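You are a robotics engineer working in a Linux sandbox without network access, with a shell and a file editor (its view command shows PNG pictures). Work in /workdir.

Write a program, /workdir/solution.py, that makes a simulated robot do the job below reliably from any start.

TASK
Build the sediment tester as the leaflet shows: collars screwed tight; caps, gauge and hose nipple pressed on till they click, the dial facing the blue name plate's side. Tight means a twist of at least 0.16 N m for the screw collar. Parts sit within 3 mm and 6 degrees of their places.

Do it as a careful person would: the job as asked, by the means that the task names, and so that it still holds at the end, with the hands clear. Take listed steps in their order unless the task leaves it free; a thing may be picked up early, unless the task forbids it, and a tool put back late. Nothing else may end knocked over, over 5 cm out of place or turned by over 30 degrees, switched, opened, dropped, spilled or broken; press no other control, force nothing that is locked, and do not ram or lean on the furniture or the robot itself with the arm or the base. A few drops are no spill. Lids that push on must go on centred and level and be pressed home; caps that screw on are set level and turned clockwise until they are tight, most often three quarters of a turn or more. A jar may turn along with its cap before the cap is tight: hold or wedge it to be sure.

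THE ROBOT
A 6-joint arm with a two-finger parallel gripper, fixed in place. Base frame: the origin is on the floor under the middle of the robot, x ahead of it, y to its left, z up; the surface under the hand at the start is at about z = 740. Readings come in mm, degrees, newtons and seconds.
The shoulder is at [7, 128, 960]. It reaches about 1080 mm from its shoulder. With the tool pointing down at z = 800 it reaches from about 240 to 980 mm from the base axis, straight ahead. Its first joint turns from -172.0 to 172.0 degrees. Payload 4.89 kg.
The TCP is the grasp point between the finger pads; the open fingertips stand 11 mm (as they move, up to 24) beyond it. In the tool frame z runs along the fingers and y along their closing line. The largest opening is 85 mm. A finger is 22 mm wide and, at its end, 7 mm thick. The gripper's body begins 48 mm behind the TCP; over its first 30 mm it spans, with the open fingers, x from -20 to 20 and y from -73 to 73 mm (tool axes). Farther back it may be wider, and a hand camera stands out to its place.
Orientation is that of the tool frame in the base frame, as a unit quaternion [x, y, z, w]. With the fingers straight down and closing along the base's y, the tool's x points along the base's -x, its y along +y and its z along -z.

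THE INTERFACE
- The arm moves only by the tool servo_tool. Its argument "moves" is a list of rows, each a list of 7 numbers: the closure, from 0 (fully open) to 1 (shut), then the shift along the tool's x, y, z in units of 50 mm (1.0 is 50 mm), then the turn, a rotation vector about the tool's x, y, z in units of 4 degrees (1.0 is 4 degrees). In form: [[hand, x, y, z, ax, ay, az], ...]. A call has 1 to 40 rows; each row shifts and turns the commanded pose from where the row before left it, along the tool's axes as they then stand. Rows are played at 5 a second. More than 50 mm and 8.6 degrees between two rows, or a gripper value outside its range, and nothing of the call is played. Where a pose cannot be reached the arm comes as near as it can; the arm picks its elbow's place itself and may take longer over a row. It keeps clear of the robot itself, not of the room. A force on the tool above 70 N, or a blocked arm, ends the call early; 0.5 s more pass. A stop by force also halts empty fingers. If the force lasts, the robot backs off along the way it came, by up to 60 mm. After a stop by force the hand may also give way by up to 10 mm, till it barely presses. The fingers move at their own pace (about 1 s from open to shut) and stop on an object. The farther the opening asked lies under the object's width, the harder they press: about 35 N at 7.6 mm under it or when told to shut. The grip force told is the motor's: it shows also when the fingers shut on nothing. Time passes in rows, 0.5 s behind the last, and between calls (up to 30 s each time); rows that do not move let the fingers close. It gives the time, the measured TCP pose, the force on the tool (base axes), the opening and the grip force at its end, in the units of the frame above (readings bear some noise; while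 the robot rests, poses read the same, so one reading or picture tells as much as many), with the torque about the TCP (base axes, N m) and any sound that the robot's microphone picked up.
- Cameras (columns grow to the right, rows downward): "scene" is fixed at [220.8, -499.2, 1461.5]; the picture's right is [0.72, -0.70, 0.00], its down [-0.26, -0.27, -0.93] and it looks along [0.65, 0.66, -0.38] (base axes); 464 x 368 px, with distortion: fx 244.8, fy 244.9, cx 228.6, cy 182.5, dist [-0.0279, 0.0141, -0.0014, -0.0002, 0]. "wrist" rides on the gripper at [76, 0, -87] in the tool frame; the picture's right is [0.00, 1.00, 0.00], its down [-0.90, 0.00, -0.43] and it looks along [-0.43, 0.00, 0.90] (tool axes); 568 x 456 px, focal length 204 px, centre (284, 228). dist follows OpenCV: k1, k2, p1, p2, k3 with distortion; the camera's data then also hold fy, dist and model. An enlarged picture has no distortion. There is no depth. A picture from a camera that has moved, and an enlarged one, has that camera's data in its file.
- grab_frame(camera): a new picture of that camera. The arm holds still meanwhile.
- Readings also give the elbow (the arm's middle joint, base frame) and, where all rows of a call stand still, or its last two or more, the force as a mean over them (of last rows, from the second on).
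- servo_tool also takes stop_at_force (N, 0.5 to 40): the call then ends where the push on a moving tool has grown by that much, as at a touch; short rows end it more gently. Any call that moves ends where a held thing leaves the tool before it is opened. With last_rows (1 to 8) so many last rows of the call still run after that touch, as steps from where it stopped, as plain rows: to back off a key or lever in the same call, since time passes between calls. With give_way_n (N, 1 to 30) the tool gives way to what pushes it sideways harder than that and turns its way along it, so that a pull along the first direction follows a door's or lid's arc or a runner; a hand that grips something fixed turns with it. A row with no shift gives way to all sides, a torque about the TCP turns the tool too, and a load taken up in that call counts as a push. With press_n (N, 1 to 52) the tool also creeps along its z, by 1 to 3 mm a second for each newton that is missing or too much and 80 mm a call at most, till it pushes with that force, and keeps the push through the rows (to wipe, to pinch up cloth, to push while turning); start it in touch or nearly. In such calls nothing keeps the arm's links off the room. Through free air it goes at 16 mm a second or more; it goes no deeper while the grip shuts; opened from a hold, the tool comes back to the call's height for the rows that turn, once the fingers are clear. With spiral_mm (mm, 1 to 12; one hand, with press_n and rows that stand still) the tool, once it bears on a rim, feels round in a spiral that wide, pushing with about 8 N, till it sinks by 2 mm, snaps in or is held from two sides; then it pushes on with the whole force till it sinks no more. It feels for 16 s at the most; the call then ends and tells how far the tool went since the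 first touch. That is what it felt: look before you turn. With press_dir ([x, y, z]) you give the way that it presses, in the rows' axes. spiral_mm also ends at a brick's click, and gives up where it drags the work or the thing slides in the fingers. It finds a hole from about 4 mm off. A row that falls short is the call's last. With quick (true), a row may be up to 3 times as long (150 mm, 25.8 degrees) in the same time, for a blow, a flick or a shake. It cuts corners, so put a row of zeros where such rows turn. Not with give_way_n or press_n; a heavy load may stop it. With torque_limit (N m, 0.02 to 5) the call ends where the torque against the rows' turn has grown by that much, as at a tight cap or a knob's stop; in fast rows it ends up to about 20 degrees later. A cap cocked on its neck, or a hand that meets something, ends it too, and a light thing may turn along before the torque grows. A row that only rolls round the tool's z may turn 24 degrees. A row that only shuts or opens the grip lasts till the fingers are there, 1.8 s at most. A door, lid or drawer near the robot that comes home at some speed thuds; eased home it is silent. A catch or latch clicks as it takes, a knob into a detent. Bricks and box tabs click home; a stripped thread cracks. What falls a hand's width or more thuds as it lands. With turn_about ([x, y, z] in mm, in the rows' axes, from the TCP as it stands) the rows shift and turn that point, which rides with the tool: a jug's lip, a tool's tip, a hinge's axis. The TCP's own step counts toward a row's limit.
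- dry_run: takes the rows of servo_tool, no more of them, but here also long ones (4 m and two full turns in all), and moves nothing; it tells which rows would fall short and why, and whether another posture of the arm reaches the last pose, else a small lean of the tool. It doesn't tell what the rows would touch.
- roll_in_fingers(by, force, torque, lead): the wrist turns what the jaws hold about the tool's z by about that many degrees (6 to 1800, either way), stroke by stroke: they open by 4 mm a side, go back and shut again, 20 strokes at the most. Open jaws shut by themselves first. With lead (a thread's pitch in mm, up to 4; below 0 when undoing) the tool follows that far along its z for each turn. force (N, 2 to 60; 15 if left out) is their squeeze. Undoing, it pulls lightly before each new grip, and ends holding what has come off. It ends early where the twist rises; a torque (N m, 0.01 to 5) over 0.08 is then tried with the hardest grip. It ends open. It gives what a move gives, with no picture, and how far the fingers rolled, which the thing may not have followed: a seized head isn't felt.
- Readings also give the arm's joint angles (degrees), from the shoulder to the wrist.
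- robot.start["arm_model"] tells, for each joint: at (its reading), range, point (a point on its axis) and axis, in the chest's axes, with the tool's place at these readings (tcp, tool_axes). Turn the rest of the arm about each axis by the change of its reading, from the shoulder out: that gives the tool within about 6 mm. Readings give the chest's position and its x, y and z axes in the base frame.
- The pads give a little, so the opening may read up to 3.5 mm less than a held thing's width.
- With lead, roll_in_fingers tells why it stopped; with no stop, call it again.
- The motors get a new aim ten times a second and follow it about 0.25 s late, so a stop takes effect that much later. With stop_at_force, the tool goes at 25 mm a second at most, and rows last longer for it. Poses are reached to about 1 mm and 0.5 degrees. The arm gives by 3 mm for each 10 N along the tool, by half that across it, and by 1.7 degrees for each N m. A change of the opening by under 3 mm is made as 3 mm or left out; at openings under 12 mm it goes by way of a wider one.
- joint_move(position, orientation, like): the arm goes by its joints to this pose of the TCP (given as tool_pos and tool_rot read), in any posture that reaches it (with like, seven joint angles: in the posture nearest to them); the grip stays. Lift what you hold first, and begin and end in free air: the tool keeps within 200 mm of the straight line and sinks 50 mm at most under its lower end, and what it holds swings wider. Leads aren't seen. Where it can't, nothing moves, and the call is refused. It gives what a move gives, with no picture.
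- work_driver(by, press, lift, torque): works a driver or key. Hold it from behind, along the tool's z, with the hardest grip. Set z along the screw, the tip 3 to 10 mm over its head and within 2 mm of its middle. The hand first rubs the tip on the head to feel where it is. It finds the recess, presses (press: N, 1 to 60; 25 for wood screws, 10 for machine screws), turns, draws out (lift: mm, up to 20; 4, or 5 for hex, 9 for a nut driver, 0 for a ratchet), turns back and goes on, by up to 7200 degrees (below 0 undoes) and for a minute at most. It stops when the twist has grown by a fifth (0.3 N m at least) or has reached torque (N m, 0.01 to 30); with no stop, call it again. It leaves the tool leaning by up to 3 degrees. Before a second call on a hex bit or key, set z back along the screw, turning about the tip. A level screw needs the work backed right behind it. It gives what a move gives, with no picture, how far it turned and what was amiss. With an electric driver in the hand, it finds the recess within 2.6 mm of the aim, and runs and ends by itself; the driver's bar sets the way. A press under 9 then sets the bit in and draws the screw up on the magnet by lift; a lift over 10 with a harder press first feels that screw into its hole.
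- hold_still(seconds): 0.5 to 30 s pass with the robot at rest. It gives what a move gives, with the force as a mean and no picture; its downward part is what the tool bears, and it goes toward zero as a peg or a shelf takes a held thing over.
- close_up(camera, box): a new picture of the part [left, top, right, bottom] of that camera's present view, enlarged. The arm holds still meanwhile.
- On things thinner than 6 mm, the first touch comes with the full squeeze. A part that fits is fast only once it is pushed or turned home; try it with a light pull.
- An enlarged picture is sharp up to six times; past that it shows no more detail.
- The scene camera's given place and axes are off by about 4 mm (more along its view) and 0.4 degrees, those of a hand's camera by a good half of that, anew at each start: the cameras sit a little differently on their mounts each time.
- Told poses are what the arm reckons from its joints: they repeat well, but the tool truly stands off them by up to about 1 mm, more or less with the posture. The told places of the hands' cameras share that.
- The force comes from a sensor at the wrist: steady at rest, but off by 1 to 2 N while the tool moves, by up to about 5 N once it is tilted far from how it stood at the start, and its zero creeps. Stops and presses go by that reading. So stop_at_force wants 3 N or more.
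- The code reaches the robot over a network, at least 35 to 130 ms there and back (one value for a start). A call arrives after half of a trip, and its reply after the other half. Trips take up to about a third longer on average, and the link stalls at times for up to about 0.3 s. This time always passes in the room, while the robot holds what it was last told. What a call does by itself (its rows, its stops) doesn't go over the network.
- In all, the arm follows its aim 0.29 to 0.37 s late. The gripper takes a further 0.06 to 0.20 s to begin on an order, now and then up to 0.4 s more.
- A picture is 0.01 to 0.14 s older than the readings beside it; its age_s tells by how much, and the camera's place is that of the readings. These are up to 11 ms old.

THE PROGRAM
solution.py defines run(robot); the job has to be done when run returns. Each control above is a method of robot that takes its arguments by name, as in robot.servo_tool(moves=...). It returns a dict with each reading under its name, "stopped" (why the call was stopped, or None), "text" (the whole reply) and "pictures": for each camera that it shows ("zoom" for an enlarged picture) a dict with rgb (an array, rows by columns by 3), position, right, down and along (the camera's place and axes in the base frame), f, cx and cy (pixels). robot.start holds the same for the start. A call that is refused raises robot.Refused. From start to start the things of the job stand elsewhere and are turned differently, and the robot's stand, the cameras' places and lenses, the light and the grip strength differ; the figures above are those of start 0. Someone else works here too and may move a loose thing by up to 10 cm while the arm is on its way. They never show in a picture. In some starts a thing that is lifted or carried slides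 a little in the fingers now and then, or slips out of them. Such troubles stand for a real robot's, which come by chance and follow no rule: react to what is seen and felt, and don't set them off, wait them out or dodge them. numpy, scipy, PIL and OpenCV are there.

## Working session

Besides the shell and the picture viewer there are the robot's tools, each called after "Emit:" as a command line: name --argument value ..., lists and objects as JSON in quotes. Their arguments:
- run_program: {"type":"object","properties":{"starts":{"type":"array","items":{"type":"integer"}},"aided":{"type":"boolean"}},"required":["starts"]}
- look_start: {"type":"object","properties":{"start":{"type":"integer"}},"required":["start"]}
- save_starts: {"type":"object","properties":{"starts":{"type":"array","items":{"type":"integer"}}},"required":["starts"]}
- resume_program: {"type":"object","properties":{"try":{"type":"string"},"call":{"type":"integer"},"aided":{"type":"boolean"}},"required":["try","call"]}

Start 0 reads:
t: 0.0
tool_pos: [537.5, 343.2, 1081.8]
tool_rot: [0.0, 1.0, 0.001, 0.001]
wrist_force: [0.0, 0.0, 0.0]
wrist_torque: [0.0, 0.0, 0.0]
grip_width: 85.2
finger_force: 0.1
joint angles: [22.5, 11.3, 0.0, 86.5, 98.0, 90.0, 22.5]
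elbow: [134.1, 37.9, 1376.9]
chest position: [0.1, -0.1, 960.0]
chest axes: [[1.0, 0.0, 0.0], [0.0, 1.0, 0.0], [0.0, 0.0, 1.0]]
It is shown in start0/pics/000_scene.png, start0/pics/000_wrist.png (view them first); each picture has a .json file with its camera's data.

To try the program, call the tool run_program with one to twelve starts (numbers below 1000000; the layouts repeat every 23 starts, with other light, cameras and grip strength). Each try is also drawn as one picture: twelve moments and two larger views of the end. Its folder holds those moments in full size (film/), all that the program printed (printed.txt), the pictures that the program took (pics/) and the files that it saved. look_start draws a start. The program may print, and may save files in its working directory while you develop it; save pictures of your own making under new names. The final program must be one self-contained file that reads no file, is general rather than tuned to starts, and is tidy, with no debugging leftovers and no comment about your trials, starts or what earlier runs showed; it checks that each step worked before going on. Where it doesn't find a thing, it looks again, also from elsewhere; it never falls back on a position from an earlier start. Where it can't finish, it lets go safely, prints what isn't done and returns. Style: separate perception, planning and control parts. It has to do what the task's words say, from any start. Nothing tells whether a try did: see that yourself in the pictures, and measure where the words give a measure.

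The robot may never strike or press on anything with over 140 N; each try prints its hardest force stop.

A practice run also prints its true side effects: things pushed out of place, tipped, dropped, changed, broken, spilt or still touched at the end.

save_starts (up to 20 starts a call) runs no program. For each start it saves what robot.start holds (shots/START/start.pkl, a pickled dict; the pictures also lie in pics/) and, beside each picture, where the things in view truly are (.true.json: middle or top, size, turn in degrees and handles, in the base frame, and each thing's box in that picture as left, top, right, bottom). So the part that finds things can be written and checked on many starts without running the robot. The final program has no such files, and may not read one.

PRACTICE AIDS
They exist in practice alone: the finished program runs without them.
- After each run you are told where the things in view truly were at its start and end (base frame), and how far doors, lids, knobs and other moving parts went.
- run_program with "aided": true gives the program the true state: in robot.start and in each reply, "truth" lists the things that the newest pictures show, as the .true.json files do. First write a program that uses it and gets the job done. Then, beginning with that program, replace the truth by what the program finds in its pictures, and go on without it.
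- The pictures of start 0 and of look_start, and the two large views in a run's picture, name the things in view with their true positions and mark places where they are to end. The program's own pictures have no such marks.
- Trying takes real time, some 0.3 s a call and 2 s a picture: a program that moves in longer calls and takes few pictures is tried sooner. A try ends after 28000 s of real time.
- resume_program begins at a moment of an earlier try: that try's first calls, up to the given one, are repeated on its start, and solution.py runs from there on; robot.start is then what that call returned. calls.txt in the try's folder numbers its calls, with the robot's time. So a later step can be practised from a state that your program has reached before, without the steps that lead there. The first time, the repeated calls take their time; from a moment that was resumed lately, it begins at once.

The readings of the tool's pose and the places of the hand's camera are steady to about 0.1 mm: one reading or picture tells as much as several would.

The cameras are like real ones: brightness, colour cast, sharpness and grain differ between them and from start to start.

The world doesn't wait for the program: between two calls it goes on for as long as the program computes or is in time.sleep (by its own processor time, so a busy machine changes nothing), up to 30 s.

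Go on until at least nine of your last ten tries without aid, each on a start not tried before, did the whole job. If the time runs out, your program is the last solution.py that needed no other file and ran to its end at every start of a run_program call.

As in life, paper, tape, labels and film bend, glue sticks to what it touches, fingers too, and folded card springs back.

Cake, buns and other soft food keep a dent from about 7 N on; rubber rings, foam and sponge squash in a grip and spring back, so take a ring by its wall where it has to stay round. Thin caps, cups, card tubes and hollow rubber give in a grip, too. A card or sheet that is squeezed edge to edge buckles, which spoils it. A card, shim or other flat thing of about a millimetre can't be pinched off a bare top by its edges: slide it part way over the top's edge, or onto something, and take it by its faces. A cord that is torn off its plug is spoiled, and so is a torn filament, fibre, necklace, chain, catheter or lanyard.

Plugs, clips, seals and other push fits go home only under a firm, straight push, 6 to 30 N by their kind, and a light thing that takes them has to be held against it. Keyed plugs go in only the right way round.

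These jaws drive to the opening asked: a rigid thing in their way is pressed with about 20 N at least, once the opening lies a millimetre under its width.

```bash
cd /workdir; ls -laR . | head -50; cat start0/pics/*.json; nproc; free -g; python3 -c "import cv2, scipy, numpy; print(cv2.__version__, scipy.__version__, numpy.__version__)"
```

```text
.:
total 16
drwxr-xr-x  4 agent agent 4096 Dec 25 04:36 .
drwxr-xr-x 22 root  root  4096 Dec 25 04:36 ..
drwxr-xr-x  2 agent agent 4096 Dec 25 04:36 pics
drwxr-xr-x  3 agent agent 4096 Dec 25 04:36 start0

./pics:
total 8
drwxr-xr-x 2 agent agent 4096 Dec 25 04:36 .
drwxr-xr-x 4 agent agent 4096 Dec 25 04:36 ..

./start0:
total 12
drwxr-xr-x 3 agent agent 4096 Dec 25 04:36 .
drwxr-xr-x 4 agent agent 4096 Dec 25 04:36 ..
drwxr-xr-x 2 agent agent 4096 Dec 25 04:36 pics

./start0/pics:
total 600
drwxr-xr-x 2 agent agent   4096 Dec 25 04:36 .
drwxr-xr-x 3 agent agent   4096 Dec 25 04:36 ..
-rw-r--r-- 1 agent agent    276 Jan  1  1970 000_scene.json
-rw-r--r-- 1 agent agent 232637 Jan  1  1970 000_scene.png
-rw-r--r-- 1 agent agent    193 Jan  1  1970 000_wrist.json
-rw-r--r-- 1 agent agent 362901 Jan  1  1970 000_wrist.png
{"position": [220.8, -499.2, 1461.5], "right": [0.717, -0.6971, 0.0], "down": [-0.2623, -0.2697, -0.9265], "along": [0.6459, 0.6643, -0.3762], "f": 244.8, "cx": 228.6, "cy": 182.5, "fy": 244.9, "dist": [-0.0279, 0.0141, -0.0014, -0.0002, 0], "model": "radial", "age_s": 0.077}{"position": [461.5, 343.0, 1168.8], "right": [-0.0013, 1.0, 0.0026], "down": [0.9017, 0.0001, 0.4325], "along": [0.4325, 0.0029, -0.9016], "f": 204.0, "cx": 284.0, "cy": 228.0, "age_s": 0.024}2
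               total        used        free      shared  buff/cache   available
Mem:               3           0           3           0           0           3
Swap:              0           0           0
4.12.0 1.16.1 2.3.5
```

View /workdir/start0/pics/000_scene.png

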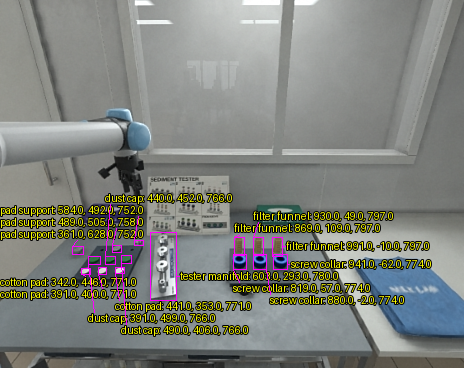

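View /workdir/start0/pics/000_wrist.png

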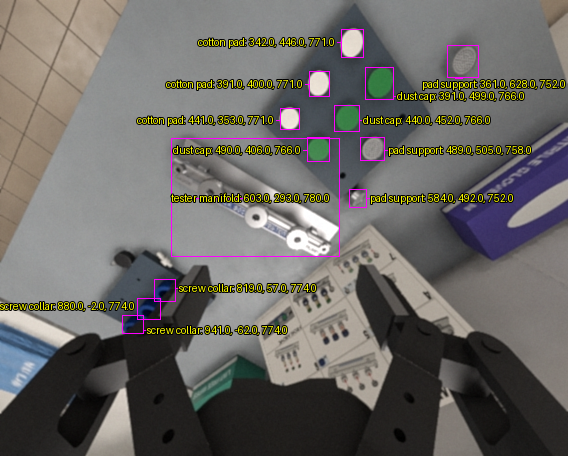

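Emit:
save_starts --starts '[0,1,2,3,4,5,6,7,8,9,10,11]'

```text
shots/0: start.pkl, pics/000_scene.true.json, pics/000_wrist.true.json
shots/1: start.pkl, pics/000_scene.true.json, pics/000_wrist.true.json
shots/2: start.pkl, pics/000_scene.true.json, pics/000_wrist.true.json
shots/3: start.pkl, pics/000_scene.true.json, pics/000_wrist.true.json
shots/4: start.pkl, pics/000_scene.true.json, pics/000_wrist.true.json
shots/5: start.pkl, pics/000_scene.true.json, pics/000_wrist.true.json
shots/6: start.pkl, pics/000_scene.true.json, pics/000_wrist.true.json
shots/7: start.pkl, pics/000_scene.true.json, pics/000_wrist.true.json
shots/8: start.pkl, pics/000_scene.true.json, pics/000_wrist.true.json
shots/9: start.pkl, pics/000_scene.true.json, pics/000_wrist.true.json
shots/10: start.pkl, pics/000_scene.true.json, pics/000_wrist.true.json
shots/11: start.pkl, pics/000_scene.true.json, pics/000_wrist.true.json
```

Emit:
look_start --start 1

```text
t: 0.0
tool_pos: [199.5, 441.0, 1072.6]
tool_rot: [0.0, 1.0, 0.0, -0.001]
wrist_force: [0.0, 0.0, 0.0]
wrist_torque: [0.0, 0.0, 0.0]
grip_width: 85.2
finger_force: 0.1
joint angles: [55.6, -5.8, 0.0, 105.8, 99.9, 89.9, 55.6]
elbow: [29.9, -32.0, 1382.7]
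chest position: [0.0, -0.1, 960.0]
chest axes: [[1.0, 0.0, 0.0], [0.0, 1.0, 0.0], [0.0, 0.0, 1.0]]
pictures: runs/002_start1/pics/000_scene.png, runs/002_start1/pics/000_wrist.png
```

```bash
cd /workdir; cat shots/0/pics/000_scene.true.json; echo; echo; cat shots/0/pics/000_wrist.true.json; echo; python3 -c "
import pickle
s=pickle.load(open('shots/0/start.pkl','rb'))
for k,v in s.items():
    if k=='pictures':
        for c,p in v.items(): print(c,{a:(b if a!='rgb' else b.shape) for a,b in p.items()})
    else: print(k,':',v)
"; ls shots/0/pics
```

```text
{"time_s": 0.0, "things": [{"name": "tester manifold", "centre": [603.0, 293.0, 780.0], "size": [360.0, 90.0, 80.0], "yaw": 59.0, "tilt": 0, "foot_top_z": [740.0, 820.0], "box": [150, 232, 176, 300]}, {"name": "pad support", "centre": [361.0, 628.0, 752.0], "size": [38.0, 38.0, 24.0], "yaw": 85.0, "tilt": 0, "foot_top_z": [740.0, 764.0], "box": [72, 246, 83, 254]}, {"name": "cotton pad", "centre": [342.0, 446.0, 771.0], "size": [32.0, 32.0, 2.0], "yaw": -43.0, "tilt": 0, "foot_top_z": [770.0, 772.0], "box": [81, 268, 90, 274]}, {"name": "filter funnel", "centre": [869.0, 109.0, 797.0], "size": [44.0, 44.0, 75.0], "yaw": -44.0, "tilt": 0, "foot_top_z": [760.0, 835.0], "box": [234, 237, 244, 255]}, {"name": "pad support", "centre": [489.0, 505.0, 758.0], "size": [38.0, 38.0, 24.0], "yaw": -43.0, "tilt": 0, "foot_top_z": [746.0, 770.0], "box": [112, 245, 121, 252]}, {"name": "cotton pad", "centre": [391.0, 400.0, 771.0], "size": [32.0, 32.0, 2.0], "yaw": -43.0, "tilt": 0, "foot_top_z": [770.0, 772.0], "box": [98, 267, 106, 274]}, {"name": "filter funnel", "centre": [930.0, 49.0, 797.0], "size": [44.0, 44.0, 75.0], "yaw": -44.0, "tilt": 0, "foot_top_z": [760.0, 835.0], "box": [253, 237, 263, 255]}, {"name": "pad support",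 "centre": [584.0, 492.0, 752.0], "size": [38.0, 38.0, 24.0], "yaw": 77.0, "tilt": 45, "foot_top_z": [727.0, 777.0], "box": [134, 240, 143, 245]}, {"name": "cotton pad", "centre": [441.0, 353.0, 771.0], "size": [32.0, 32.0, 2.0], "yaw": -43.0, "tilt": 0, "foot_top_z": [770.0, 772.0], "box": [115, 267, 124, 273]}, {"name": "filter funnel", "centre": [991.0, -10.0, 797.0], "size": [44.0, 44.0, 75.0], "yaw": -44.0, "tilt": 0, "foot_top_z": [760.0, 835.0], "box": [272, 237, 282, 256]}, {"name": "screw collar", "centre": [819.0, 57.0, 774.0], "size": [56.0, 56.0, 28.0], "yaw": -44.0, "tilt": 0, "foot_top_z": [760.0, 787.0], "box": [233, 254, 246, 269]}, {"name": "dust cap", "centre": [391.0, 499.0, 766.0], "size": [40.0, 40.0, 12.0], "yaw": -43.0, "tilt": 0, "foot_top_z": [760.0, 772.0], "box": [88, 256, 100, 264]}, {"name": "screw collar", "centre": [880.0, -2.0, 774.0], "size": [56.0, 56.0, 28.0], "yaw": -44.0, "tilt": 0, "foot_top_z": [760.0, 787.0], "box": [253, 254, 266, 269]}, {"name": "dust cap", "centre": [440.0, 452.0, 766.0], "size": [40.0, 40.0, 12.0], "yaw": -43.0, "tilt": 0, "foot_top_z": [760.0, 772.0], "box": [105, 256, 115, 264]}, {"name": "screw collar", "centre": [941.0, -62.0, 774.0], "size": [56.0, 56.0, 28.0], "yaw": -44.0, "tilt": 0, "foot_top_z": [760.0, 787.0], "box": [273, 254, 287, 269]}, {"name": "dust cap", "centre": [490.0, 406.0, 766.0], "size": [40.0, 40.0, 12.0], "yaw": -43.0, "tilt": 0, "foot_top_z": [760.0, 772.0], "box": [121, 255, 131, 263]}]}

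{"time_s": 0.0, "things": [{"name": "tester manifold", "centre": [603.0, 293.0, 780.0], "size": [360.0, 90.0, 80.0], "yaw": 59.0, "tilt": 0, "foot_top_z": [740.0, 820.0], "box": [171, 138, 339, 256]}, {"name": "pad support", "centre": [361.0, 628.0, 752.0], "size": [38.0, 38.0, 24.0], "yaw": 85.0, "tilt": 0, "foot_top_z": [740.0, 764.0], "box": [447, 45, 478, 77]}, {"name": "cotton pad", "centre": [342.0, 446.0, 771.0], "size": [32.0, 32.0, 2.0], "yaw": -43.0, "tilt": 0, "foot_top_z": [770.0, 772.0], "box": [341, 29, 363, 57]}, {"name": "filter funnel", "centre": [869.0, 109.0, 797.0], "size": [44.0, 44.0, 75.0], "yaw": -44.0, "tilt": 0, "foot_top_z": [760.0, 835.0]}, {"name": "pad support", "centre": [489.0, 505.0, 758.0], "size": [38.0, 38.0, 24.0], "yaw": -43.0, "tilt": 0, "foot_top_z": [746.0, 770.0], "box": [360, 137, 384, 160]}, {"name": "cotton pad", "centre": [391.0, 400.0, 771.0], "size": [32.0, 32.0, 2.0], "yaw": -43.0, "tilt": 0, "foot_top_z": [770.0, 772.0], "box": [309, 71, 329, 96]}, {"name": "filter funnel", "centre": [930.0, 49.0, 797.0], "size": [44.0, 44.0, 75.0], "yaw": -44.0, "tilt": 0, "foot_top_z": [760.0, 835.0]}, {"name": "pad support", "centre": [584.0, 492.0, 752.0], "size": [38.0, 38.0, 24.0], "yaw": 77.0, "tilt": 45, "foot_top_z": [727.0, 777.0], "box": [349, 189, 366, 207]}, {"name": "cotton pad", "centre": [441.0, 353.0, 771.0], "size": [32.0, 32.0, 2.0], "yaw": -43.0, "tilt": 0, "foot_top_z": [770.0, 772.0], "box": [280, 108, 299, 129]}, {"name": "filter funnel", "centre": [991.0, -10.0, 797.0], "size": [44.0, 44.0, 75.0], "yaw": -44.0, "tilt": 0, "foot_top_z": [760.0, 835.0]}, {"name": "screw collar", "centre": [819.0, 57.0, 774.0], "size": [56.0, 56.0, 28.0], "yaw": -44.0, "tilt": 0, "foot_top_z": [760.0, 787.0], "box": [154, 279, 175, 301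]}, {"name": "dust cap", "centre": [391.0, 499.0, 766.0], "size": [40.0, 40.0, 12.0], "yaw": -43.0, "tilt": 0, "foot_top_z": [760.0, 772.0], "box": [365, 67, 393, 99]}, {"name": "screw collar", "centre": [880.0, -2.0, 774.0], "size": [56.0, 56.0, 28.0], "yaw": -44.0, "tilt": 0, "foot_top_z": [760.0, 787.0], "box": [137, 298, 160, 319]}, {"name": "dust cap", "centre": [440.0, 452.0, 766.0], "size": [40.0, 40.0, 12.0], "yaw": -43.0, "tilt": 0, "foot_top_z": [760.0, 772.0], "box": [334, 105, 359, 131]}, {"name": "screw collar", "centre": [941.0, -62.0, 774.0], "size": [56.0, 56.0, 28.0], "yaw": -44.0, "tilt": 0, "foot_top_z": [760.0, 787.0], "box": [122, 315, 143, 333]}, {"name": "dust cap", "centre": [490.0, 406.0, 766.0], "size": [40.0, 40.0, 12.0], "yaw": -43.0, "tilt": 0, "foot_top_z": [760.0, 772.0], "box": [307, 137, 329, 161]}]}
stopped : None
text : t: 0.0
tool_pos: [537.5, 343.2, 1081.8]
tool_rot: [0.0, 1.0, 0.001, 0.001]
wrist_force: [0.0, 0.0, 0.0]
wrist_torque: [0.0, 0.0, 0.0]
grip_width: 85.2
finger_force: 0.1
joint angles: [22.5, 11.3, 0.0, 86.5, 98.0, 90.0, 22.5]
elbow: [134.1, 37.9, 1376.9]
chest position: [0.1, -0.1, 960.0]
chest axes: [[1.0, 0.0, 0.0], [0.0, 1.0, 0.0], [0.0, 0.0, 1.0]]
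t : 0.0
tool_pos : [537.5, 343.2, 1081.8]
tool_rot : [0.0, 1.0, 0.001, 0.001]
wrist_force : [0.0, 0.0, 0.0]
wrist_torque : [0.0, 0.0, 0.0]
grip_width : 85.2
finger_force : 0.1
joint angles : [22.5, 11.3, 0.0, 86.5, 98.0, 90.0, 22.5]
elbow : [134.1, 37.9, 1376.9]
chest position : [0.1, -0.1, 960.0]
chest axes : [[1.0, 0.0, 0.0], [0.0, 1.0, 0.0], [0.0, 0.0, 1.0]]
scene {'position': array([ 220.8, -499.2, 1461.5]), 'right': array([ 0.717 , -0.6971,  0.    ]), 'down': array([-0.2623, -0.2697, -0.9265]), 'along': array([ 0.6459,  0.6643, -0.3762]), 'f': 244.8, 'cx': 228.6, 'cy': 182.5, 'fy': 244.9, 'dist': array([-0.0279,  0.0141, -0.0014, -0.0002,  0.    ]), 'model': 'radial', 'age_s': 0.077, 'rgb': (368, 464, 3)}
wrist {'position': array([ 461.5,  343. , 1168.8]), 'right': array([-0.0013,  1.    ,  0.0026]), 'down': array([9.017e-01, 1.000e-04, 4.325e-01]), 'along': array([ 0.4325,  0.0029, -0.9016]), 'f': 204.0, 'cx': 284.0, 'cy': 228.0, 'age_s': 0.024, 'rgb': (456, 568, 3)}
arm_model : {'at': [22.51, 11.32, 0.0, 86.49, 97.98, 89.96, 22.46], 'range': [[-170.0, 170.0], [-95.0, 112.0], [0.0, 0.0], [2.0, 164.0], [-66.0, 273.0], [-170.0, 170.0], [-175.0, 175.0]], 'point': [[60.0, 0.0, 0.0], [7.2, 127.5, 0.0], [7.2, 127.5, 0.0], [134.4, 38.4, 416.7], [493.2, 187.1, 363.5], [444.5, 304.4, 363.5], [537.2, 342.8, 263.8]], 'axis': [[0.0, 0.0, 1.0], [-0.3828, 0.9238, 0.0], [0.0, 0.0, 0.0], [-0.3828, 0.9238, 0.0], [0.3828, -0.9238, 0.0], [-0.9238, -0.3828, -0.0029], [0.0024, 0.0018, -1.0]], 'slides': [False, False, False, False, False, False, False], 'tcp': [537.5, 343.1, 121.7], 'tool_axes': [[-1.0, -0.0007, -0.0024], [-0.0008, 1.0, 0.0018], [0.0024, 0.0018, -1.0]]}
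000_scene.json
000_scene.png
000_scene.true.json
000_wrist.json
000_wrist.png
000_wrist.true.json
```

View /workdir/runs/002_start1/pics/000_scene.png

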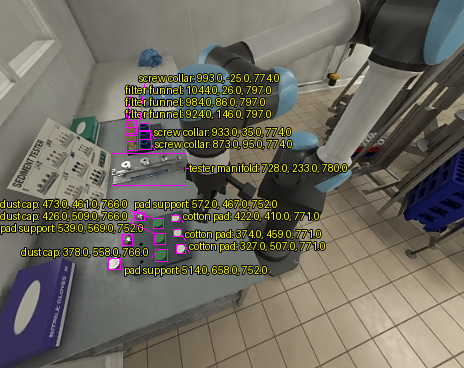

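View /workdir/runs/002_start1/pics/000_wrist.png

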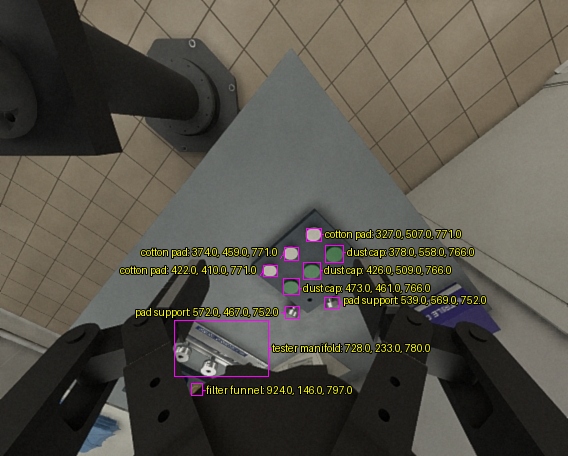

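Emit:
save_starts --starts '[12,13,14,15,16,17,18,19,20,21,22]'

```text
shots/12: start.pkl, pics/000_scene.true.json, pics/000_wrist.true.json
shots/13: start.pkl, pics/000_scene.true.json, pics/000_wrist.true.json
shots/14: start.pkl, pics/000_scene.true.json, pics/000_wrist.true.json
shots/15: start.pkl, pics/000_scene.true.json, pics/000_wrist.true.json
shots/16: start.pkl, pics/000_scene.true.json, pics/000_wrist.true.json
shots/17: start.pkl, pics/000_scene.true.json, pics/000_wrist.true.json
shots/18: start.pkl, pics/000_scene.true.json, pics/000_wrist.true.json
shots/19: start.pkl, pics/000_scene.true.json, pics/000_wrist.true.json
shots/20: start.pkl, pics/000_scene.true.json, pics/000_wrist.true.json
shots/21: start.pkl, pics/000_scene.true.json, pics/000_wrist.true.json
shots/22: start.pkl, pics/000_scene.true.json, pics/000_wrist.true.json
```

```bash
cd /workdir; python3 -c "
import json,pickle
for s in range(23):
    d={}
    for c in ['scene','wrist']:
        for t in json.load(open(f'shots/{s}/pics/000_{c}.true.json'))['things']:
            d[(t['name'],tuple(t['centre']))]=t
    st=pickle.load(open(f'shots/{s}/start.pkl','rb'))
    print('==',s,st['tool_pos'],st['tool_rot'],st['pictures']['scene']['position'],st['pictures']['scene']['f'], st['pictures']['wrist']['f'])
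    for k in sorted(d):
        t=d[k]
        if s<3 or t['name'] not in ('cotton pad','dust cap','screw collar','filter funnel'): print('  ',t['name'],t['centre'],t['size'],t['yaw'],t['tilt'],t['foot_top_z'],{a:b for a,b in t.items() if a not in ('name','centre','size','yaw','tilt','foot_top_z','box')})
"
```

```text
== 0 [537.5, 343.2, 1081.8] [0.0, 1.0, 0.001, 0.001] [ 220.8 -499.2 1461.5] 244.8 204.0
   cotton pad [342.0, 446.0, 771.0] [32.0, 32.0, 2.0] -43.0 0 [770.0, 772.0] {}
   cotton pad [391.0, 400.0, 771.0] [32.0, 32.0, 2.0] -43.0 0 [770.0, 772.0] {}
   cotton pad [441.0, 353.0, 771.0] [32.0, 32.0, 2.0] -43.0 0 [770.0, 772.0] {}
   dust cap [391.0, 499.0, 766.0] [40.0, 40.0, 12.0] -43.0 0 [760.0, 772.0] {}
   dust cap [440.0, 452.0, 766.0] [40.0, 40.0, 12.0] -43.0 0 [760.0, 772.0] {}
   dust cap [490.0, 406.0, 766.0] [40.0, 40.0, 12.0] -43.0 0 [760.0, 772.0] {}
   filter funnel [869.0, 109.0, 797.0] [44.0, 44.0, 75.0] -44.0 0 [760.0, 835.0] {}
   filter funnel [930.0, 49.0, 797.0] [44.0, 44.0, 75.0] -44.0 0 [760.0, 835.0] {}
   filter funnel [991.0, -10.0, 797.0] [44.0, 44.0, 75.0] -44.0 0 [760.0, 835.0] {}
   pad support [361.0, 628.0, 752.0] [38.0, 38.0, 24.0] 85.0 0 [740.0, 764.0] {}
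   pad support [489.0, 505.0, 758.0] [38.0, 38.0, 24.0] -43.0 0 [746.0, 770.0] {}
   pad support [584.0, 492.0, 752.0] [38.0, 38.0, 24.0] 77.0 45 [727.0, 777.0] {}
   screw collar [819.0, 57.0, 774.0] [56.0, 56.0, 28.0] -44.0 0 [760.0, 787.0] {}
   screw collar [880.0, -2.0, 774.0] [56.0, 56.0, 28.0] -44.0 0 [760.0, 787.0] {}
   screw collar [941.0, -62.0, 774.0] [56.0, 56.0, 28.0] -44.0 0 [760.0, 787.0] {}
   tester manifold [603.0, 293.0, 780.0] [360.0, 90.0, 80.0] 59.0 0 [740.0, 820.0] {}
== 1 [199.5, 441.0, 1072.6] [0.0, 1.0, 0.0, -0.001] [  50.3  649.3 1461.1] 185.7 204.0
   cotton pad [327.0, 507.0, 771.0] [32.0, 32.0, 2.0] -46.0 0 [770.0, 772.0] {}
   cotton pad [374.0, 459.0, 771.0] [32.0, 32.0, 2.0] -46.0 0 [770.0, 772.0] {}
   cotton pad [422.0, 410.0, 771.0] [32.0, 32.0, 2.0] -46.0 0 [770.0, 772.0] {}
   dust cap [378.0, 558.0, 766.0] [40.0, 40.0, 12.0] -46.0 0 [760.0, 772.0] {}
   dust cap [426.0, 509.0, 766.0] [40.0, 40.0, 12.0] -46.0 0 [760.0, 772.0] {}
   dust cap [473.0, 461.0, 766.0] [40.0, 40.0, 12.0] -46.0 0 [760.0, 772.0] {}
   filter funnel [924.0, 146.0, 797.0] [44.0, 44.0, 75.0] -45.0 0 [760.0, 835.0] {}
   filter funnel [984.0, 86.0, 797.0] [44.0, 44.0, 75.0] -45.0 0 [760.0, 835.0] {}
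   filter funnel [1044.0, 26.0, 797.0] [44.0, 44.0, 75.0] -45.0 0 [760.0, 835.0] {}
   pad support [514.0, 658.0, 752.0] [38.0, 38.0, 24.0] 3.0 0 [740.0, 764.0] {}
   pad support [539.0, 569.0, 752.0] [38.0, 38.0, 24.0] 41.0 45 [727.0, 777.0] {}
   pad support [572.0, 467.0, 752.0] [38.0, 38.0, 24.0] -117.0 45 [727.0, 777.0] {}
   screw collar [873.0, 95.0, 774.0] [56.0, 56.0, 28.0] -45.0 0 [760.0, 787.0] {}
   screw collar [933.0, 35.0, 774.0] [56.0, 56.0, 28.0] -45.0 0 [760.0, 787.0] {}
   screw collar [993.0, -25.0, 774.0] [56.0, 56.0, 28.0] -45.0 0 [760.0, 787.0] {}
   tester manifold [728.0, 233.0, 780.0] [360.0, 90.0, 80.0] -135.0 0 [740.0, 820.0] {}
== 2 [455.3, -71.0, 1042.7] [-0.002, 1.0, -0.001, 0.001] [  50.4  649.4 1461.1] 212.9 204.0
   cotton pad [259.0, 533.0, 771.0] [32.0, 32.0, 2.0] -49.0 0 [770.0, 772.0] {}
   cotton pad [303.0, 481.0, 771.0] [32.0, 32.0, 2.0] -49.0 0 [770.0, 772.0] {}
   cotton pad [347.0, 430.0, 771.0] [32.0, 32.0, 2.0] -49.0 0 [770.0, 772.0] {}
   dust cap [314.0, 580.0, 766.0] [40.0, 40.0, 12.0] -49.0 0 [760.0, 772.0] {}
   dust cap [358.0, 528.0, 766.0] [40.0, 40.0, 12.0] -49.0 0 [760.0, 772.0] {}
   dust cap [402.0, 477.0, 766.0] [40.0, 40.0, 12.0] -49.0 0 [760.0, 772.0] {}
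   filter funnel [818.0, 182.0, 797.0] [44.0, 44.0, 75.0] -45.0 0 [760.0, 835.0] {}
   filter funnel [878.0, 122.0, 797.0] [44.0, 44.0, 75.0] -45.0 0 [760.0, 835.0] {}
   filter funnel [938.0, 62.0, 797.0] [44.0, 44.0, 75.0] -45.0 0 [760.0, 835.0] {}
   pad support [353.0, 721.0, 752.0] [38.0, 38.0, 24.0] 79.0 0 [740.0, 764.0] {}
   pad support [412.0, 575.0, 758.0] [38.0, 38.0, 24.0] -49.0 0 [746.0, 770.0] {}
   pad support [509.0, 555.0, 752.0] [38.0, 38.0, 24.0] 73.0 45 [727.0, 777.0] {}
   screw collar [767.0, 131.0, 774.0] [56.0, 56.0, 28.0] -45.0 0 [760.0, 787.0] {}
   screw collar [827.0, 71.0, 774.0] [56.0, 56.0, 28.0] -45.0 0 [760.0, 787.0] {}
   screw collar [887.0, 11.0, 774.0] [56.0, 56.0, 28.0] -45.0 0 [760.0, 787.0] {}
   tester manifold [559.0, 346.0, 780.0] [360.0, 90.0, 80.0] 57.0 0 [740.0, 820.0] {}
== 3 [452.5, 363.6, 1046.9] [0.0, 1.0, 0.0, -0.001] [  50.4 -498.9 1461.6] 197.8 204.0
   pad support [421.0, 741.0, 752.0] [38.0, 38.0, 24.0] -179.0 0 [740.0, 764.0] {}
   pad support [527.0, 615.0, 758.0] [38.0, 38.0, 24.0] -45.0 0 [746.0, 770.0] {}
   pad support [575.0, 567.0, 758.0] [38.0, 38.0, 24.0] -45.0 0 [746.0, 770.0] {}
   tester manifold [732.0, 296.0, 780.0] [360.0, 90.0, 80.0] -109.0 0 [740.0, 820.0] {}
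== 4 [545.8, 126.3, 1011.7] [0.0, 1.0, 0.0, 0.0] [ 400.6  499.7 1301. ] 182.7 204.0
   pad support [486.0, 465.0, 758.0] [38.0, 38.0, 24.0] -33.0 0 [746.0, 770.0] {}
   pad support [509.0, 581.0, 752.0] [38.0, 38.0, 24.0] 70.0 0 [740.0, 764.0] {}
   pad support [568.0, 479.0, 752.0] [38.0, 38.0, 24.0] 113.0 45 [724.0, 779.0] {}
   tester manifold [685.0, 211.0, 780.0] [360.0, 90.0, 80.0] 0.0 0 [740.0, 820.0] {}
== 5 [535.3, 165.2, 1024.3] [0.0, 1.0, 0.0, 0.0] [  50.8  499.7 1301.1] 221.6 204.0
   pad support [359.0, 762.0, 752.0] [38.0, 38.0, 24.0] 103.0 0 [740.0, 764.0] {}
   pad support [489.0, 652.0, 758.0] [38.0, 38.0, 24.0] -45.0 0 [746.0, 770.0] {}
   pad support [590.0, 633.0, 752.0] [38.0, 38.0, 24.0] -63.0 45 [727.0, 777.0] {}
   tester manifold [698.0, 360.0, 780.0] [360.0, 90.0, 80.0] -130.0 0 [740.0, 820.0] {}
== 6 [554.7, -81.0, 1101.2] [0.0, 1.0, 0.0, 0.0] [ 400.2  649.3 1465.3] 178.0 204.0
   pad support [515.0, 606.0, 758.0] [38.0, 38.0, 24.0] -52.0 0 [746.0, 770.0] {}
   pad support [538.0, 696.0, 752.0] [38.0, 38.0, 24.0] 15.0 0 [740.0, 764.0] {}
   pad support [593.0, 503.0, 752.0] [38.0, 38.0, 24.0] 56.0 45 [727.0, 777.0] {}
   tester manifold [656.0, 372.0, 780.0] [360.0, 90.0, 80.0] 31.0 0 [740.0, 820.0] {}
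== 7 [486.2, 195.1, 1072.0] [0.0, 1.0, 0.0, 0.0] [ 220.2  649.4 1460.9] 180.5 204.0
   pad support [445.0, 727.0, 752.0] [38.0, 38.0, 24.0] -5.0 0 [740.0, 764.0] {}
   pad support [466.0, 576.0, 758.0] [38.0, 38.0, 24.0] -39.0 0 [746.0, 770.0] {}
   pad support [519.0, 534.0, 758.0] [38.0, 38.0, 24.0] -39.0 0 [746.0, 770.0] {}
   tester manifold [710.0, 360.0, 780.0] [360.0, 90.0, 80.0] -36.0 0 [740.0, 820.0] {}
== 8 [515.0, 221.7, 1016.0] [-0.001, 1.0, 0.0, 0.0] [ 400.5  499.8 1300.8] 207.9 204.0
   pad support [493.0, 610.0, 758.0] [38.0, 38.0, 24.0] -53.0 0 [746.0, 770.0] {}
   pad support [513.0, 726.0, 752.0] [38.0, 38.0, 24.0] 169.0 0 [740.0, 764.0] {}
   pad support [533.0, 555.0, 758.0] [38.0, 38.0, 24.0] -53.0 0 [746.0, 770.0] {}
   tester manifold [688.0, 338.0, 780.0] [360.0, 90.0, 80.0] 103.0 0 [740.0, 820.0] {}
== 9 [558.1, -204.4, 1108.2] [0.0, 1.0, 0.0, 0.0] [ 220.4  649.3 1461. ] 189.5 204.0
   pad support [421.0, 660.0, 752.0] [38.0, 38.0, 24.0] 109.0 0 [740.0, 764.0] {}
   pad support [578.0, 563.0, 752.0] [38.0, 38.0, 24.0] 149.0 45 [727.0, 777.0] {}
   pad support [599.0, 471.0, 758.0] [38.0, 38.0, 24.0] -40.0 0 [746.0, 770.0] {}
   tester manifold [711.0, 318.0, 780.0] [360.0, 90.0, 80.0] 31.0 0 [740.0, 820.0] {}
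== 10 [240.0, 574.5, 1004.5] [0.0, 1.0, 0.001, 0.001] [  50.6 -499.1 1461.2] 247.8 204.0
   pad support [401.0, 706.0, 752.0] [38.0, 38.0, 24.0] -164.0 45 [727.0, 777.0] {}
   pad support [413.0, 616.0, 758.0] [38.0, 38.0, 24.0] -45.0 0 [746.0, 770.0] {}
   pad support [461.0, 568.0, 758.0] [38.0, 38.0, 24.0] -45.0 0 [746.0, 770.0] {}
   tester manifold [667.0, 380.0, 780.0] [360.0, 90.0, 80.0] 139.0 0 [740.0, 820.0] {}
== 11 [479.0, -90.6, 1009.5] [0.0, 1.0, -0.001, 0.0] [  50.7  649.6 1461.1] 211.1 204.0
   pad support [441.0, 637.0, 752.0] [38.0, 38.0, 24.0] 20.0 45 [727.0, 777.0] {}
   pad support [496.0, 516.0, 758.0] [38.0, 38.0, 24.0] -58.0 0 [746.0, 770.0] {}
   pad support [532.0, 458.0, 758.0] [38.0, 38.0, 24.0] -58.0 0 [746.0, 770.0] {}
   tester manifold [661.0, 226.0, 780.0] [360.0, 90.0, 80.0] 14.0 0 [740.0, 820.0] {}
== 12 [452.0, 365.2, 1051.3] [0.0, 1.0, 0.001, 0.001] [ 400.3  649.6 1460.9] 201.5 204.0
   pad support [485.0, 744.0, 758.0] [38.0, 38.0, 24.0] -67.0 0 [746.0, 770.0] {}
   pad support [511.0, 682.0, 758.0] [38.0, 38.0, 24.0] -67.0 0 [746.0, 770.0] {}
   pad support [537.0, 619.0, 758.0] [38.0, 38.0, 24.0] -67.0 0 [746.0, 770.0] {}
   tester manifold [735.0, 436.0, 780.0] [360.0, 90.0, 80.0] -69.0 0 [740.0, 820.0] {}
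== 13 [557.3, 94.4, 1039.8] [0.0, 1.0, 0.0, 0.0] [  50.9  649.8 1301.3] 198.6 204.0
   pad support [391.0, 790.0, 752.0] [38.0, 38.0, 24.0] -66.0 0 [740.0, 764.0] {}
   pad support [480.0, 659.0, 758.0] [38.0, 38.0, 24.0] -45.0 0 [746.0, 770.0] {}
   pad support [528.0, 610.0, 758.0] [38.0, 38.0, 24.0] -45.0 0 [746.0, 770.0] {}
   tester manifold [657.0, 374.0, 780.0] [360.0, 90.0, 80.0] -50.0 0 [740.0, 820.0] {}
== 14 [226.5, 588.7, 1094.4] [0.001, 1.0, 0.0, 0.0] [ 220.5 -499.  1301.6] 248.3 204.0
   pad support [341.0, 747.0, 752.0] [38.0, 38.0, 24.0] 140.0 0 [740.0, 764.0] {}
   pad support [401.0, 569.0, 758.0] [38.0, 38.0, 24.0] -51.0 0 [746.0, 770.0] {}
   pad support [405.0, 652.0, 752.0] [38.0, 38.0, 24.0] -71.0 45 [727.0, 777.0] {}
   tester manifold [554.0, 352.0, 780.0] [360.0, 90.0, 80.0] 150.0 0 [740.0, 820.0] {}
== 15 [523.5, 200.8, 1097.1] [0.001, 1.0, 0.0, 0.0] [ 220.2  649.2 1301.1] 178.8 204.0
   pad support [442.0, 610.0, 752.0] [38.0, 38.0, 24.0] 131.0 0 [740.0, 764.0] {}
   pad support [569.0, 462.0, 758.0] [38.0, 38.0, 24.0] -59.0 0 [746.0, 770.0] {}
   pad support [604.0, 403.0, 758.0] [38.0, 38.0, 24.0] -59.0 0 [746.0, 770.0] {}
   tester manifold [734.0, 234.0, 780.0] [360.0, 90.0, 80.0] 82.0 0 [740.0, 820.0] {}
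== 16 [528.9, -165.5, 1013.1] [0.0, 1.0, 0.0, 0.0] [ 400.3  499.9 1300.8] 157.3 204.0
   pad support [477.0, 669.0, 752.0] [38.0, 38.0, 24.0] 132.0 45 [724.0, 779.0] {}
   pad support [483.0, 557.0, 758.0] [38.0, 38.0, 24.0] -63.0 0 [746.0, 770.0] {}
   pad support [563.0, 525.0, 752.0] [38.0, 38.0, 24.0] -141.0 45 [727.0, 777.0] {}
   tester manifold [667.0, 291.0, 780.0] [360.0, 90.0, 80.0] -97.0 0 [740.0, 820.0] {}
== 17 [451.3, 360.2, 1073.1] [0.0, 1.0, 0.0, -0.001] [ 220.8 -649.1 1301.5] 233.1 204.0
   pad support [450.0, 624.0, 752.0] [38.0, 38.0, 24.0] -172.0 0 [740.0, 764.0] {}
   pad support [489.0, 511.0, 758.0] [38.0, 38.0, 24.0] -45.0 0 [746.0, 770.0] {}
   pad support [537.0, 462.0, 758.0] [38.0, 38.0, 24.0] -45.0 0 [746.0, 770.0] {}
   tester manifold [715.0, 296.0, 780.0] [360.0, 90.0, 80.0] -62.0 0 [740.0, 820.0] {}
== 18 [414.6, 222.5, 1015.9] [0.0, 1.0, 0.0, 0.0] [ 220.1 -649.1 1461.1] 193.3 204.0
   pad support [355.0, 657.0, 752.0] [38.0, 38.0, 24.0] -86.0 0 [740.0, 764.0] {}
   pad support [441.0, 522.0, 758.0] [38.0, 38.0, 24.0] -47.0 0 [746.0, 770.0] {}
   pad support [526.0, 517.0, 752.0] [38.0, 38.0, 24.0] -32.0 45 [727.0, 777.0] {}
   tester manifold [698.0, 331.0, 780.0] [360.0, 90.0, 80.0] -52.0 0 [740.0, 820.0] {}
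== 19 [484.1, 362.1, 1108.0] [0.0, 1.0, 0.0, 0.0] [  50.9  499.9 1301.2] 196.2 204.0
   pad support [274.0, 664.0, 752.0] [38.0, 38.0, 24.0] -136.0 0 [740.0, 764.0] {}
   pad support [397.0, 541.0, 758.0] [38.0, 38.0, 24.0] -47.0 0 [746.0, 770.0] {}
   pad support [443.0, 491.0, 758.0] [38.0, 38.0, 24.0] -47.0 0 [746.0, 770.0] {}
   tester manifold [630.0, 312.0, 780.0] [360.0, 90.0, 80.0] -90.0 0 [740.0, 820.0] {}
== 20 [393.9, 416.4, 1083.4] [0.0, 1.0, 0.0, 0.0] [  50.6 -499.3 1301.3] 216.2 204.0
   pad support [295.0, 679.0, 752.0] [38.0, 38.0, 24.0] 16.0 0 [740.0, 764.0] {}
   pad support [419.0, 581.0, 758.0] [38.0, 38.0, 24.0] -45.0 0 [746.0, 770.0] {}
   pad support [524.0, 507.0, 752.0] [38.0, 38.0, 24.0] -39.0 45 [727.0, 777.0] {}
   tester manifold [605.0, 303.0, 780.0] [360.0, 90.0, 80.0] 104.0 0 [740.0, 820.0] {}
== 21 [195.4, 404.4, 1098.7] [0.0, 1.0, 0.0, 0.0] [  50.5 -499.1 1461.3] 230.6 204.0
   pad support [322.0, 778.0, 752.0] [38.0, 38.0, 24.0] -7.0 0 [740.0, 764.0] {}
   pad support [419.0, 652.0, 758.0] [38.0, 38.0, 24.0] -45.0 0 [746.0, 770.0] {}
   pad support [467.0, 604.0, 758.0] [38.0, 38.0, 24.0] -45.0 0 [746.0, 770.0] {}
   tester manifold [641.0, 427.0, 780.0] [360.0, 90.0, 80.0] -38.0 0 [740.0, 820.0] {}
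== 22 [601.8, -149.4, 1029.4] [-0.001, 1.0, 0.0, 0.0] [ 400.6  649.5 1461. ] 172.2 204.0
   pad support [401.0, 576.0, 752.0] [38.0, 38.0, 24.0] 7.0 44 [729.0, 774.0] {}
   pad support [534.0, 531.0, 752.0] [38.0, 38.0, 24.0] -29.0 45 [727.0, 777.0] {}
   pad support [543.0, 448.0, 758.0] [38.0, 38.0, 24.0] -46.0 0 [746.0, 770.0] {}
   tester manifold [696.0, 260.0, 780.0] [360.0, 90.0, 80.0] -52.0 0 [740.0, 820.0] {}
```

```bash
cd /workdir; mkdir -p dev; cat > solution.py <<'EOF'
import numpy as np, pickle, json
from scipy.spatial.transform import Rotation as Rot
def pose(r): return np.array(r['tool_pos'],float), Rot.from_quat(r['tool_rot']).as_matrix()
def down(yaw):
    return Rot.from_euler('z',yaw,degrees=True).as_matrix()@np.diag([-1.,1,-1])
class A:
    def __init__(s,robot):
        s.r=robot; s.last=robot.start; s.g=0
    def go(s,p,R,step=45,**k):
        p0,R0=pose(s.last)
        rv=Rot.from_matrix(R0.T@R).as_rotvec()
        n=int(max(1,np.ceil(np.linalg.norm(p-p0)/step),np.ceil(np.degrees(np.linalg.norm(rv))/8)))
        rows=[]
        for i in range(n):
            Ri=R0@Rot.from_rotvec(rv*i/n).as_matrix()
            rows.append([s.g,*(Ri.T@(p-p0)/n/50),*(np.degrees(rv)/n/4)])
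        for i in range(0,n,40):
            s.last=s.r.servo_tool(moves=rows[i:i+40],**k)
        print(s.last['text'])
        return s.last
def run(robot):
    a=A(robot)
    print(json.dumps(robot.start.get('truth')))
    z=robot.close_up(camera='scene',box=[140,168,236,244])
    print(z['text'], z['pictures']['zoom']['rgb'].shape, {k:v for k,v in z['pictures']['zoom'].items() if k!='rgb'})
    robot.close_up(camera='scene',box=[220,200,330,300])
    robot.close_up(camera='scene',box=[130,222,200,310])
    robot.close_up(camera='scene',box=[60,222,160,310])
    r=a.go(np.array([640,330,1000.]),down(45))
    print(r.keys(), r['pictures'].keys())
    robot.grab_frame(camera='wrist')
    a.go(np.array([900,40,1000.]),down(0))
    robot.grab_frame(camera='wrist')
EOF
```

```text
(no output)
```

Emit:
run_program --starts '[0]' --aided true

```text
start 0: the program ran to its end; ended at 5 s after 8 calls; force stops 0; side effects: none; picture: runs/004_start0/film.png
truly, at the start (base frame, mm): tester manifold middle [603.0, 293.0, 780.0], turned 59.0 degrees; pad support middle [361.0, 628.0, 752.0], turned 85.0 degrees; cotton pad middle [342.0, 446.0, 771.0], turned -43.0 degrees; filter funnel middle [869.0, 109.0, 797.0], turned -44.0 degrees; pad support middle [489.0, 505.0, 758.0], turned -43.0 degrees; cotton pad middle [391.0, 400.0, 771.0], turned -43.0 degrees; filter funnel middle [930.0, 49.0, 797.0], turned -44.0 degrees; pad support middle [584.0, 492.0, 752.0], turned 77.0 degrees; cotton pad middle [441.0, 353.0, 771.0], turned -43.0 degrees; filter funnel middle [991.0, -10.0, 797.0], turned -44.0 degrees; screw collar middle [819.0, 57.0, 774.0], turned -44.0 degrees; dust cap middle [391.0, 499.0, 766.0], turned -43.0 degrees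; screw collar middle [880.0, -2.0, 774.0], turned -44.0 degrees; dust cap middle [440.0, 452.0, 766.0], turned -43.0 degrees; screw collar middle [941.0, -62.0, 774.0], turned -44.0 degrees; dust cap middle [490.0, 406.0, 766.0], turned -43.0 degrees
truly, at the end (base frame, mm): tester manifold middle [603.0, 293.0, 780.0], turned 59.0 degrees; pad support middle [361.0, 628.0, 752.0], turned 85.0 degrees; cotton pad middle [342.0, 446.0, 771.0], turned -43.0 degrees; filter funnel middle [869.0, 109.0, 797.0], turned -44.0 degrees; pad support middle [489.0, 505.0, 758.0], turned -43.0 degrees; cotton pad middle [391.0, 400.0, 771.0], turned -43.0 degrees; filter funnel middle [930.0, 49.0, 797.0], turned -44.0 degrees; pad support middle [584.0, 492.0, 752.0], turned 77.0 degrees; cotton pad middle [441.0, 353.0, 771.0], turned -43.0 degrees; filter funnel middle [991.0, -10.0, 797.0], turned -44.0 degrees; screw collar middle [819.0, 57.0, 774.0], turned -44.0 degrees; dust cap middle [391.0, 499.0, 766.0], turned -43.0 degrees; screw collar middle [880.0, -2.0, 774.0], turned -44.0 degrees; dust cap middle [440.0, 452.0, 766.0], turned -43.0 degrees; screw collar middle [941.0, -62.0, 774.0], turned -44.0 degrees; dust cap middle [490.0, 406.0, 766.0], turned -43.0 degrees
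"centre": [441.0, 353.0, 771.0], "size": [32.0, 32.0, 2.0], "yaw": -43.0, "tilt": 0, "foot_top_z": [770.0, 772.0]}, {"name": "filter funnel", "centre": [991.0, -10.0, 797.0], "size": [44.0, 44.0, 75.0], "yaw": -44.0, "tilt": 0, "foot_top_z": [760.0, 835.0]}, {"name": "screw collar", "centre": [819.0, 57.0, 774.0], "size": [56.0, 56.0, 28.0], "yaw": -44.0, "tilt": 0, "foot_top_z": [760.0, 787.0]}, {"name": "dust cap", "centre": [391.0, 499.0, 766.0], "size": [40.0, 40.0, 12.0], "yaw": -43.0, "tilt": 0, "foot_top_z": [760.0, 772.0]}, {"name": "screw collar", "centre": [880.0, -2.0, 774.0], "size": [56.0, 56.0, 28.0], "yaw": -44.0, "tilt": 0, "foot_top_z": [760.0, 787.0]}, {"name": "dust cap", "centre": [440.0, 452.0, 766.0], "size": [40.0, 40.0, 12.0], "yaw": -43.0, "tilt": 0, "foot_top_z": [760.0, 772.0]}, {"name": "screw collar", "centre": [941.0, -62.0, 774.0], "size": [56.0, 56.0, 28.0], "yaw": -44.0, "tilt": 0, "foot_top_z": [760.0, 787.0]}, {"name": "dust cap", "centre": [490.0, 406.0, 766.0], "size": [40.0, 40.0, 12.0], "yaw": -43.0, "tilt": 0, "foot_top_z": [760.0, 772.0]}]
4.81 times; it has an f, cx and cy of its own (374, 464, 3) {'position': array([ 220.8, -499.2, 1461.5]), 'right': array([ 0.717 , -0.6971,  0.    ]), 'down': array([-0.2623, -0.2697, -0.9265]), 'along': array([ 0.6459,  0.6643, -0.3762]), 'f': 1177.7, 'cx': 428.4, 'cy': 72.9, 'age_s': 0.06}
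t: 2.3
tool_pos: [640.6, 329.9, 1000.2]
tool_rot: [-0.384, 0.923, -0.001, -0.001]
wrist_force: [0.0, 0.2, 0.2]
wrist_torque: [-0.04, 0.03, -0.01]
grip_width: 85.2
finger_force: 0.1
joint angles: [18.1, 24.6, 0.0, 80.8, 105.3, 90.2, -27.1]
elbow: [226.0, 62.0, 1346.0]
joints allow a turn about the tool's z of: [200.0, -140.0]
chest position: [0.1, -0.1, 960.0]
chest axes: [[1.0, 0.0, 0.0], [0.0, 1.0, 0.0], [0.0, 0.0, 1.0]]
dict_keys(['stopped', 'text', 't', 'tool_pos', 'tool_rot', 'wrist_force', 'wrist_torque', 'grip_width', 'finger_force', 'joint angles', 'elbow', "joints allow a turn about the tool's z of", 'chest position', 'chest axes', 'truth', 'pictures']) dict_keys([])
t: 4.9
tool_pos: [898.5, 39.0, 999.5]
tool_rot: [0.002, 1.0, 0.002, -0.003]
wrist_force: [0.1, -0.8, -0.3]
wrist_torque: [0.08, 0.02, 0.01]
grip_width: 85.2
finger_force: 0.0
joint angles: [-6.5, 52.9, 0.0, 33.3, 85.9, 89.9, -6.3]
elbow: [398.0, -31.8, 1215.8]
joints allow a turn about the tool's z of: [180.0, -160.0]
chest position: [0.1, -0.2, 960.0]
chest axes: [[1.0, -0.0001, 0.0], [0.0001, 1.0, 0.0], [0.0, 0.0, 1.0]]
```

```bash
cd /workdir; ls -R runs/004_start0 | head -50; cat runs/004_start0/calls.txt; cat > dev/mont.py <<'EOF'
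import sys,cv2,numpy as np
out=sys.argv[1]; sc=float(sys.argv[2]); cols=int(sys.argv[3]); fs=sys.argv[4:]
ims=[cv2.resize(cv2.imread(f),None,fx=sc,fy=sc,interpolation=cv2.INTER_CUBIC if sc>1 else cv2.INTER_AREA) for f in fs]
h=max(i.shape[0] for i in ims); w=max(i.shape[1] for i in ims)
rows=(len(ims)+cols-1)//cols
M=np.zeros((rows*h,cols*w,3),np.uint8)
for k,i in enumerate(ims):
    M[k//cols*h:k//cols*h+i.shape[0],k%cols*w:k%cols*w+i.shape[1]]=i
cv2.imwrite(out,M)
EOF
python3 dev/mont.py /tmp/m.png 1.4 2 runs/004_start0/pics/*zoom*.png
```

```text
runs/004_start0:
calls.txt
film
film.png
pics
printed.txt
solution.py

runs/004_start0/film:
00_0s.png
01_0s.png
02_0s.png
03_0s.png
04_0s.png
05_0s.png
06_5s.png
07_5s.png
08_5s.png
09_5s.png
10_5s.png
11_5s.png

runs/004_start0/pics:
000_scene.json
000_scene.png
000_wrist.json
000_wrist.png
001_zoom.json
001_zoom.png
002_zoom.json
002_zoom.png
003_zoom.json
003_zoom.png
004_zoom.json
004_zoom.png
006_wrist.json
006_wrist.png
008_wrist.json
008_wrist.png
1 0.1 s close_up
2 0.1 s close_up
3 0.2 s close_up
4 0.3 s close_up
5 2.3 s servo_tool
6 2.4 s grab_frame
7 4.9 s servo_tool
8 5.0 s grab_frame
```

View /tmp/m.png

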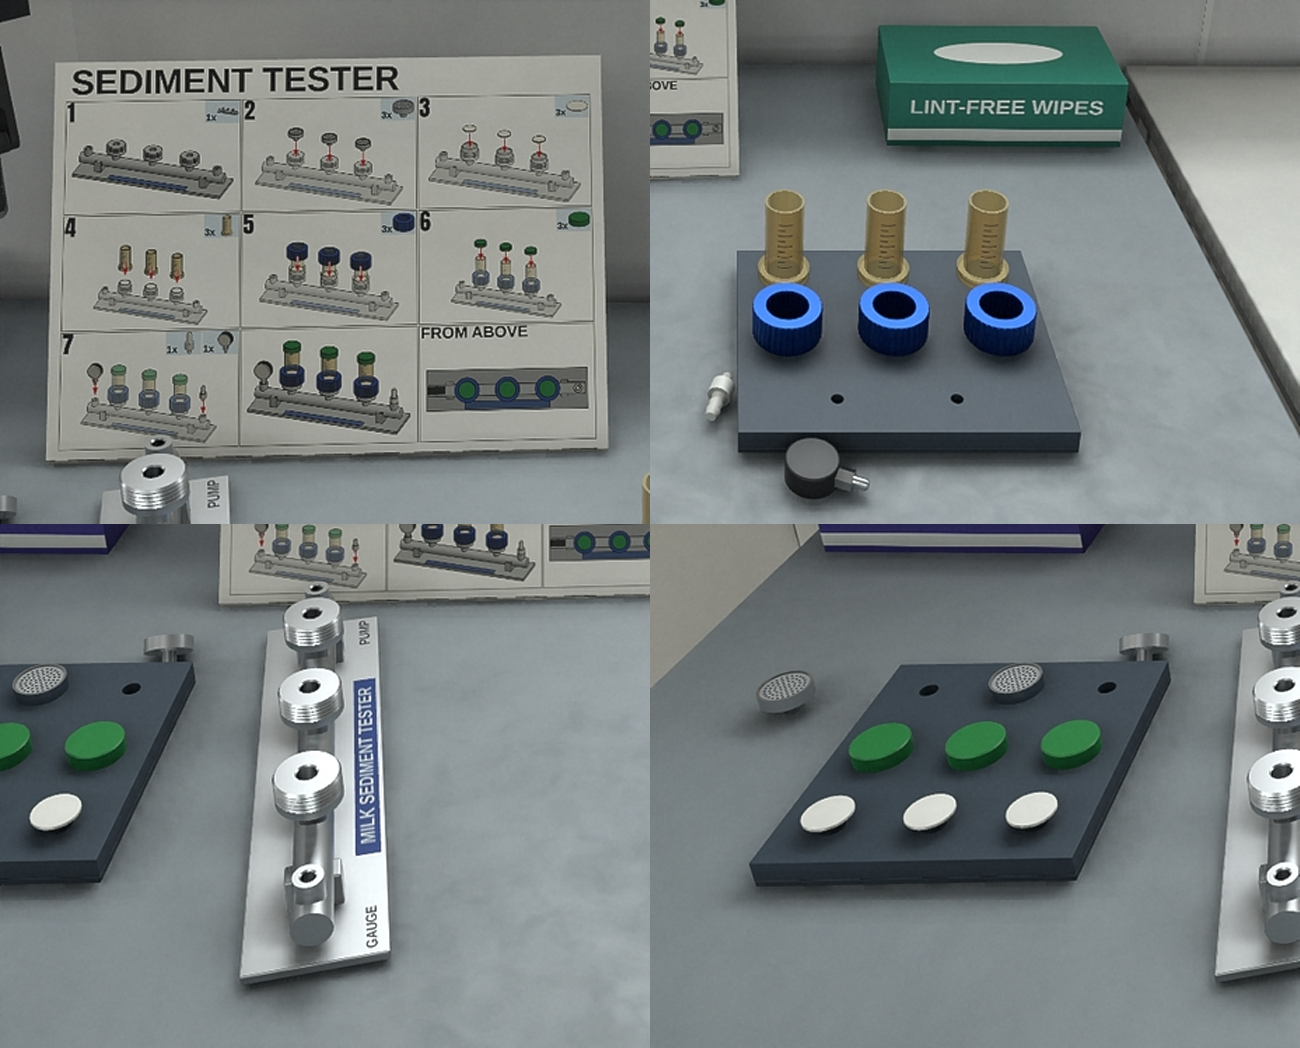

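```bash
cd /workdir; python3 dev/mont.py /tmp/m.png 1.2 2 runs/004_start0/pics/006_wrist.png runs/004_start0/pics/008_wrist.png
```

```text
(no output)
```

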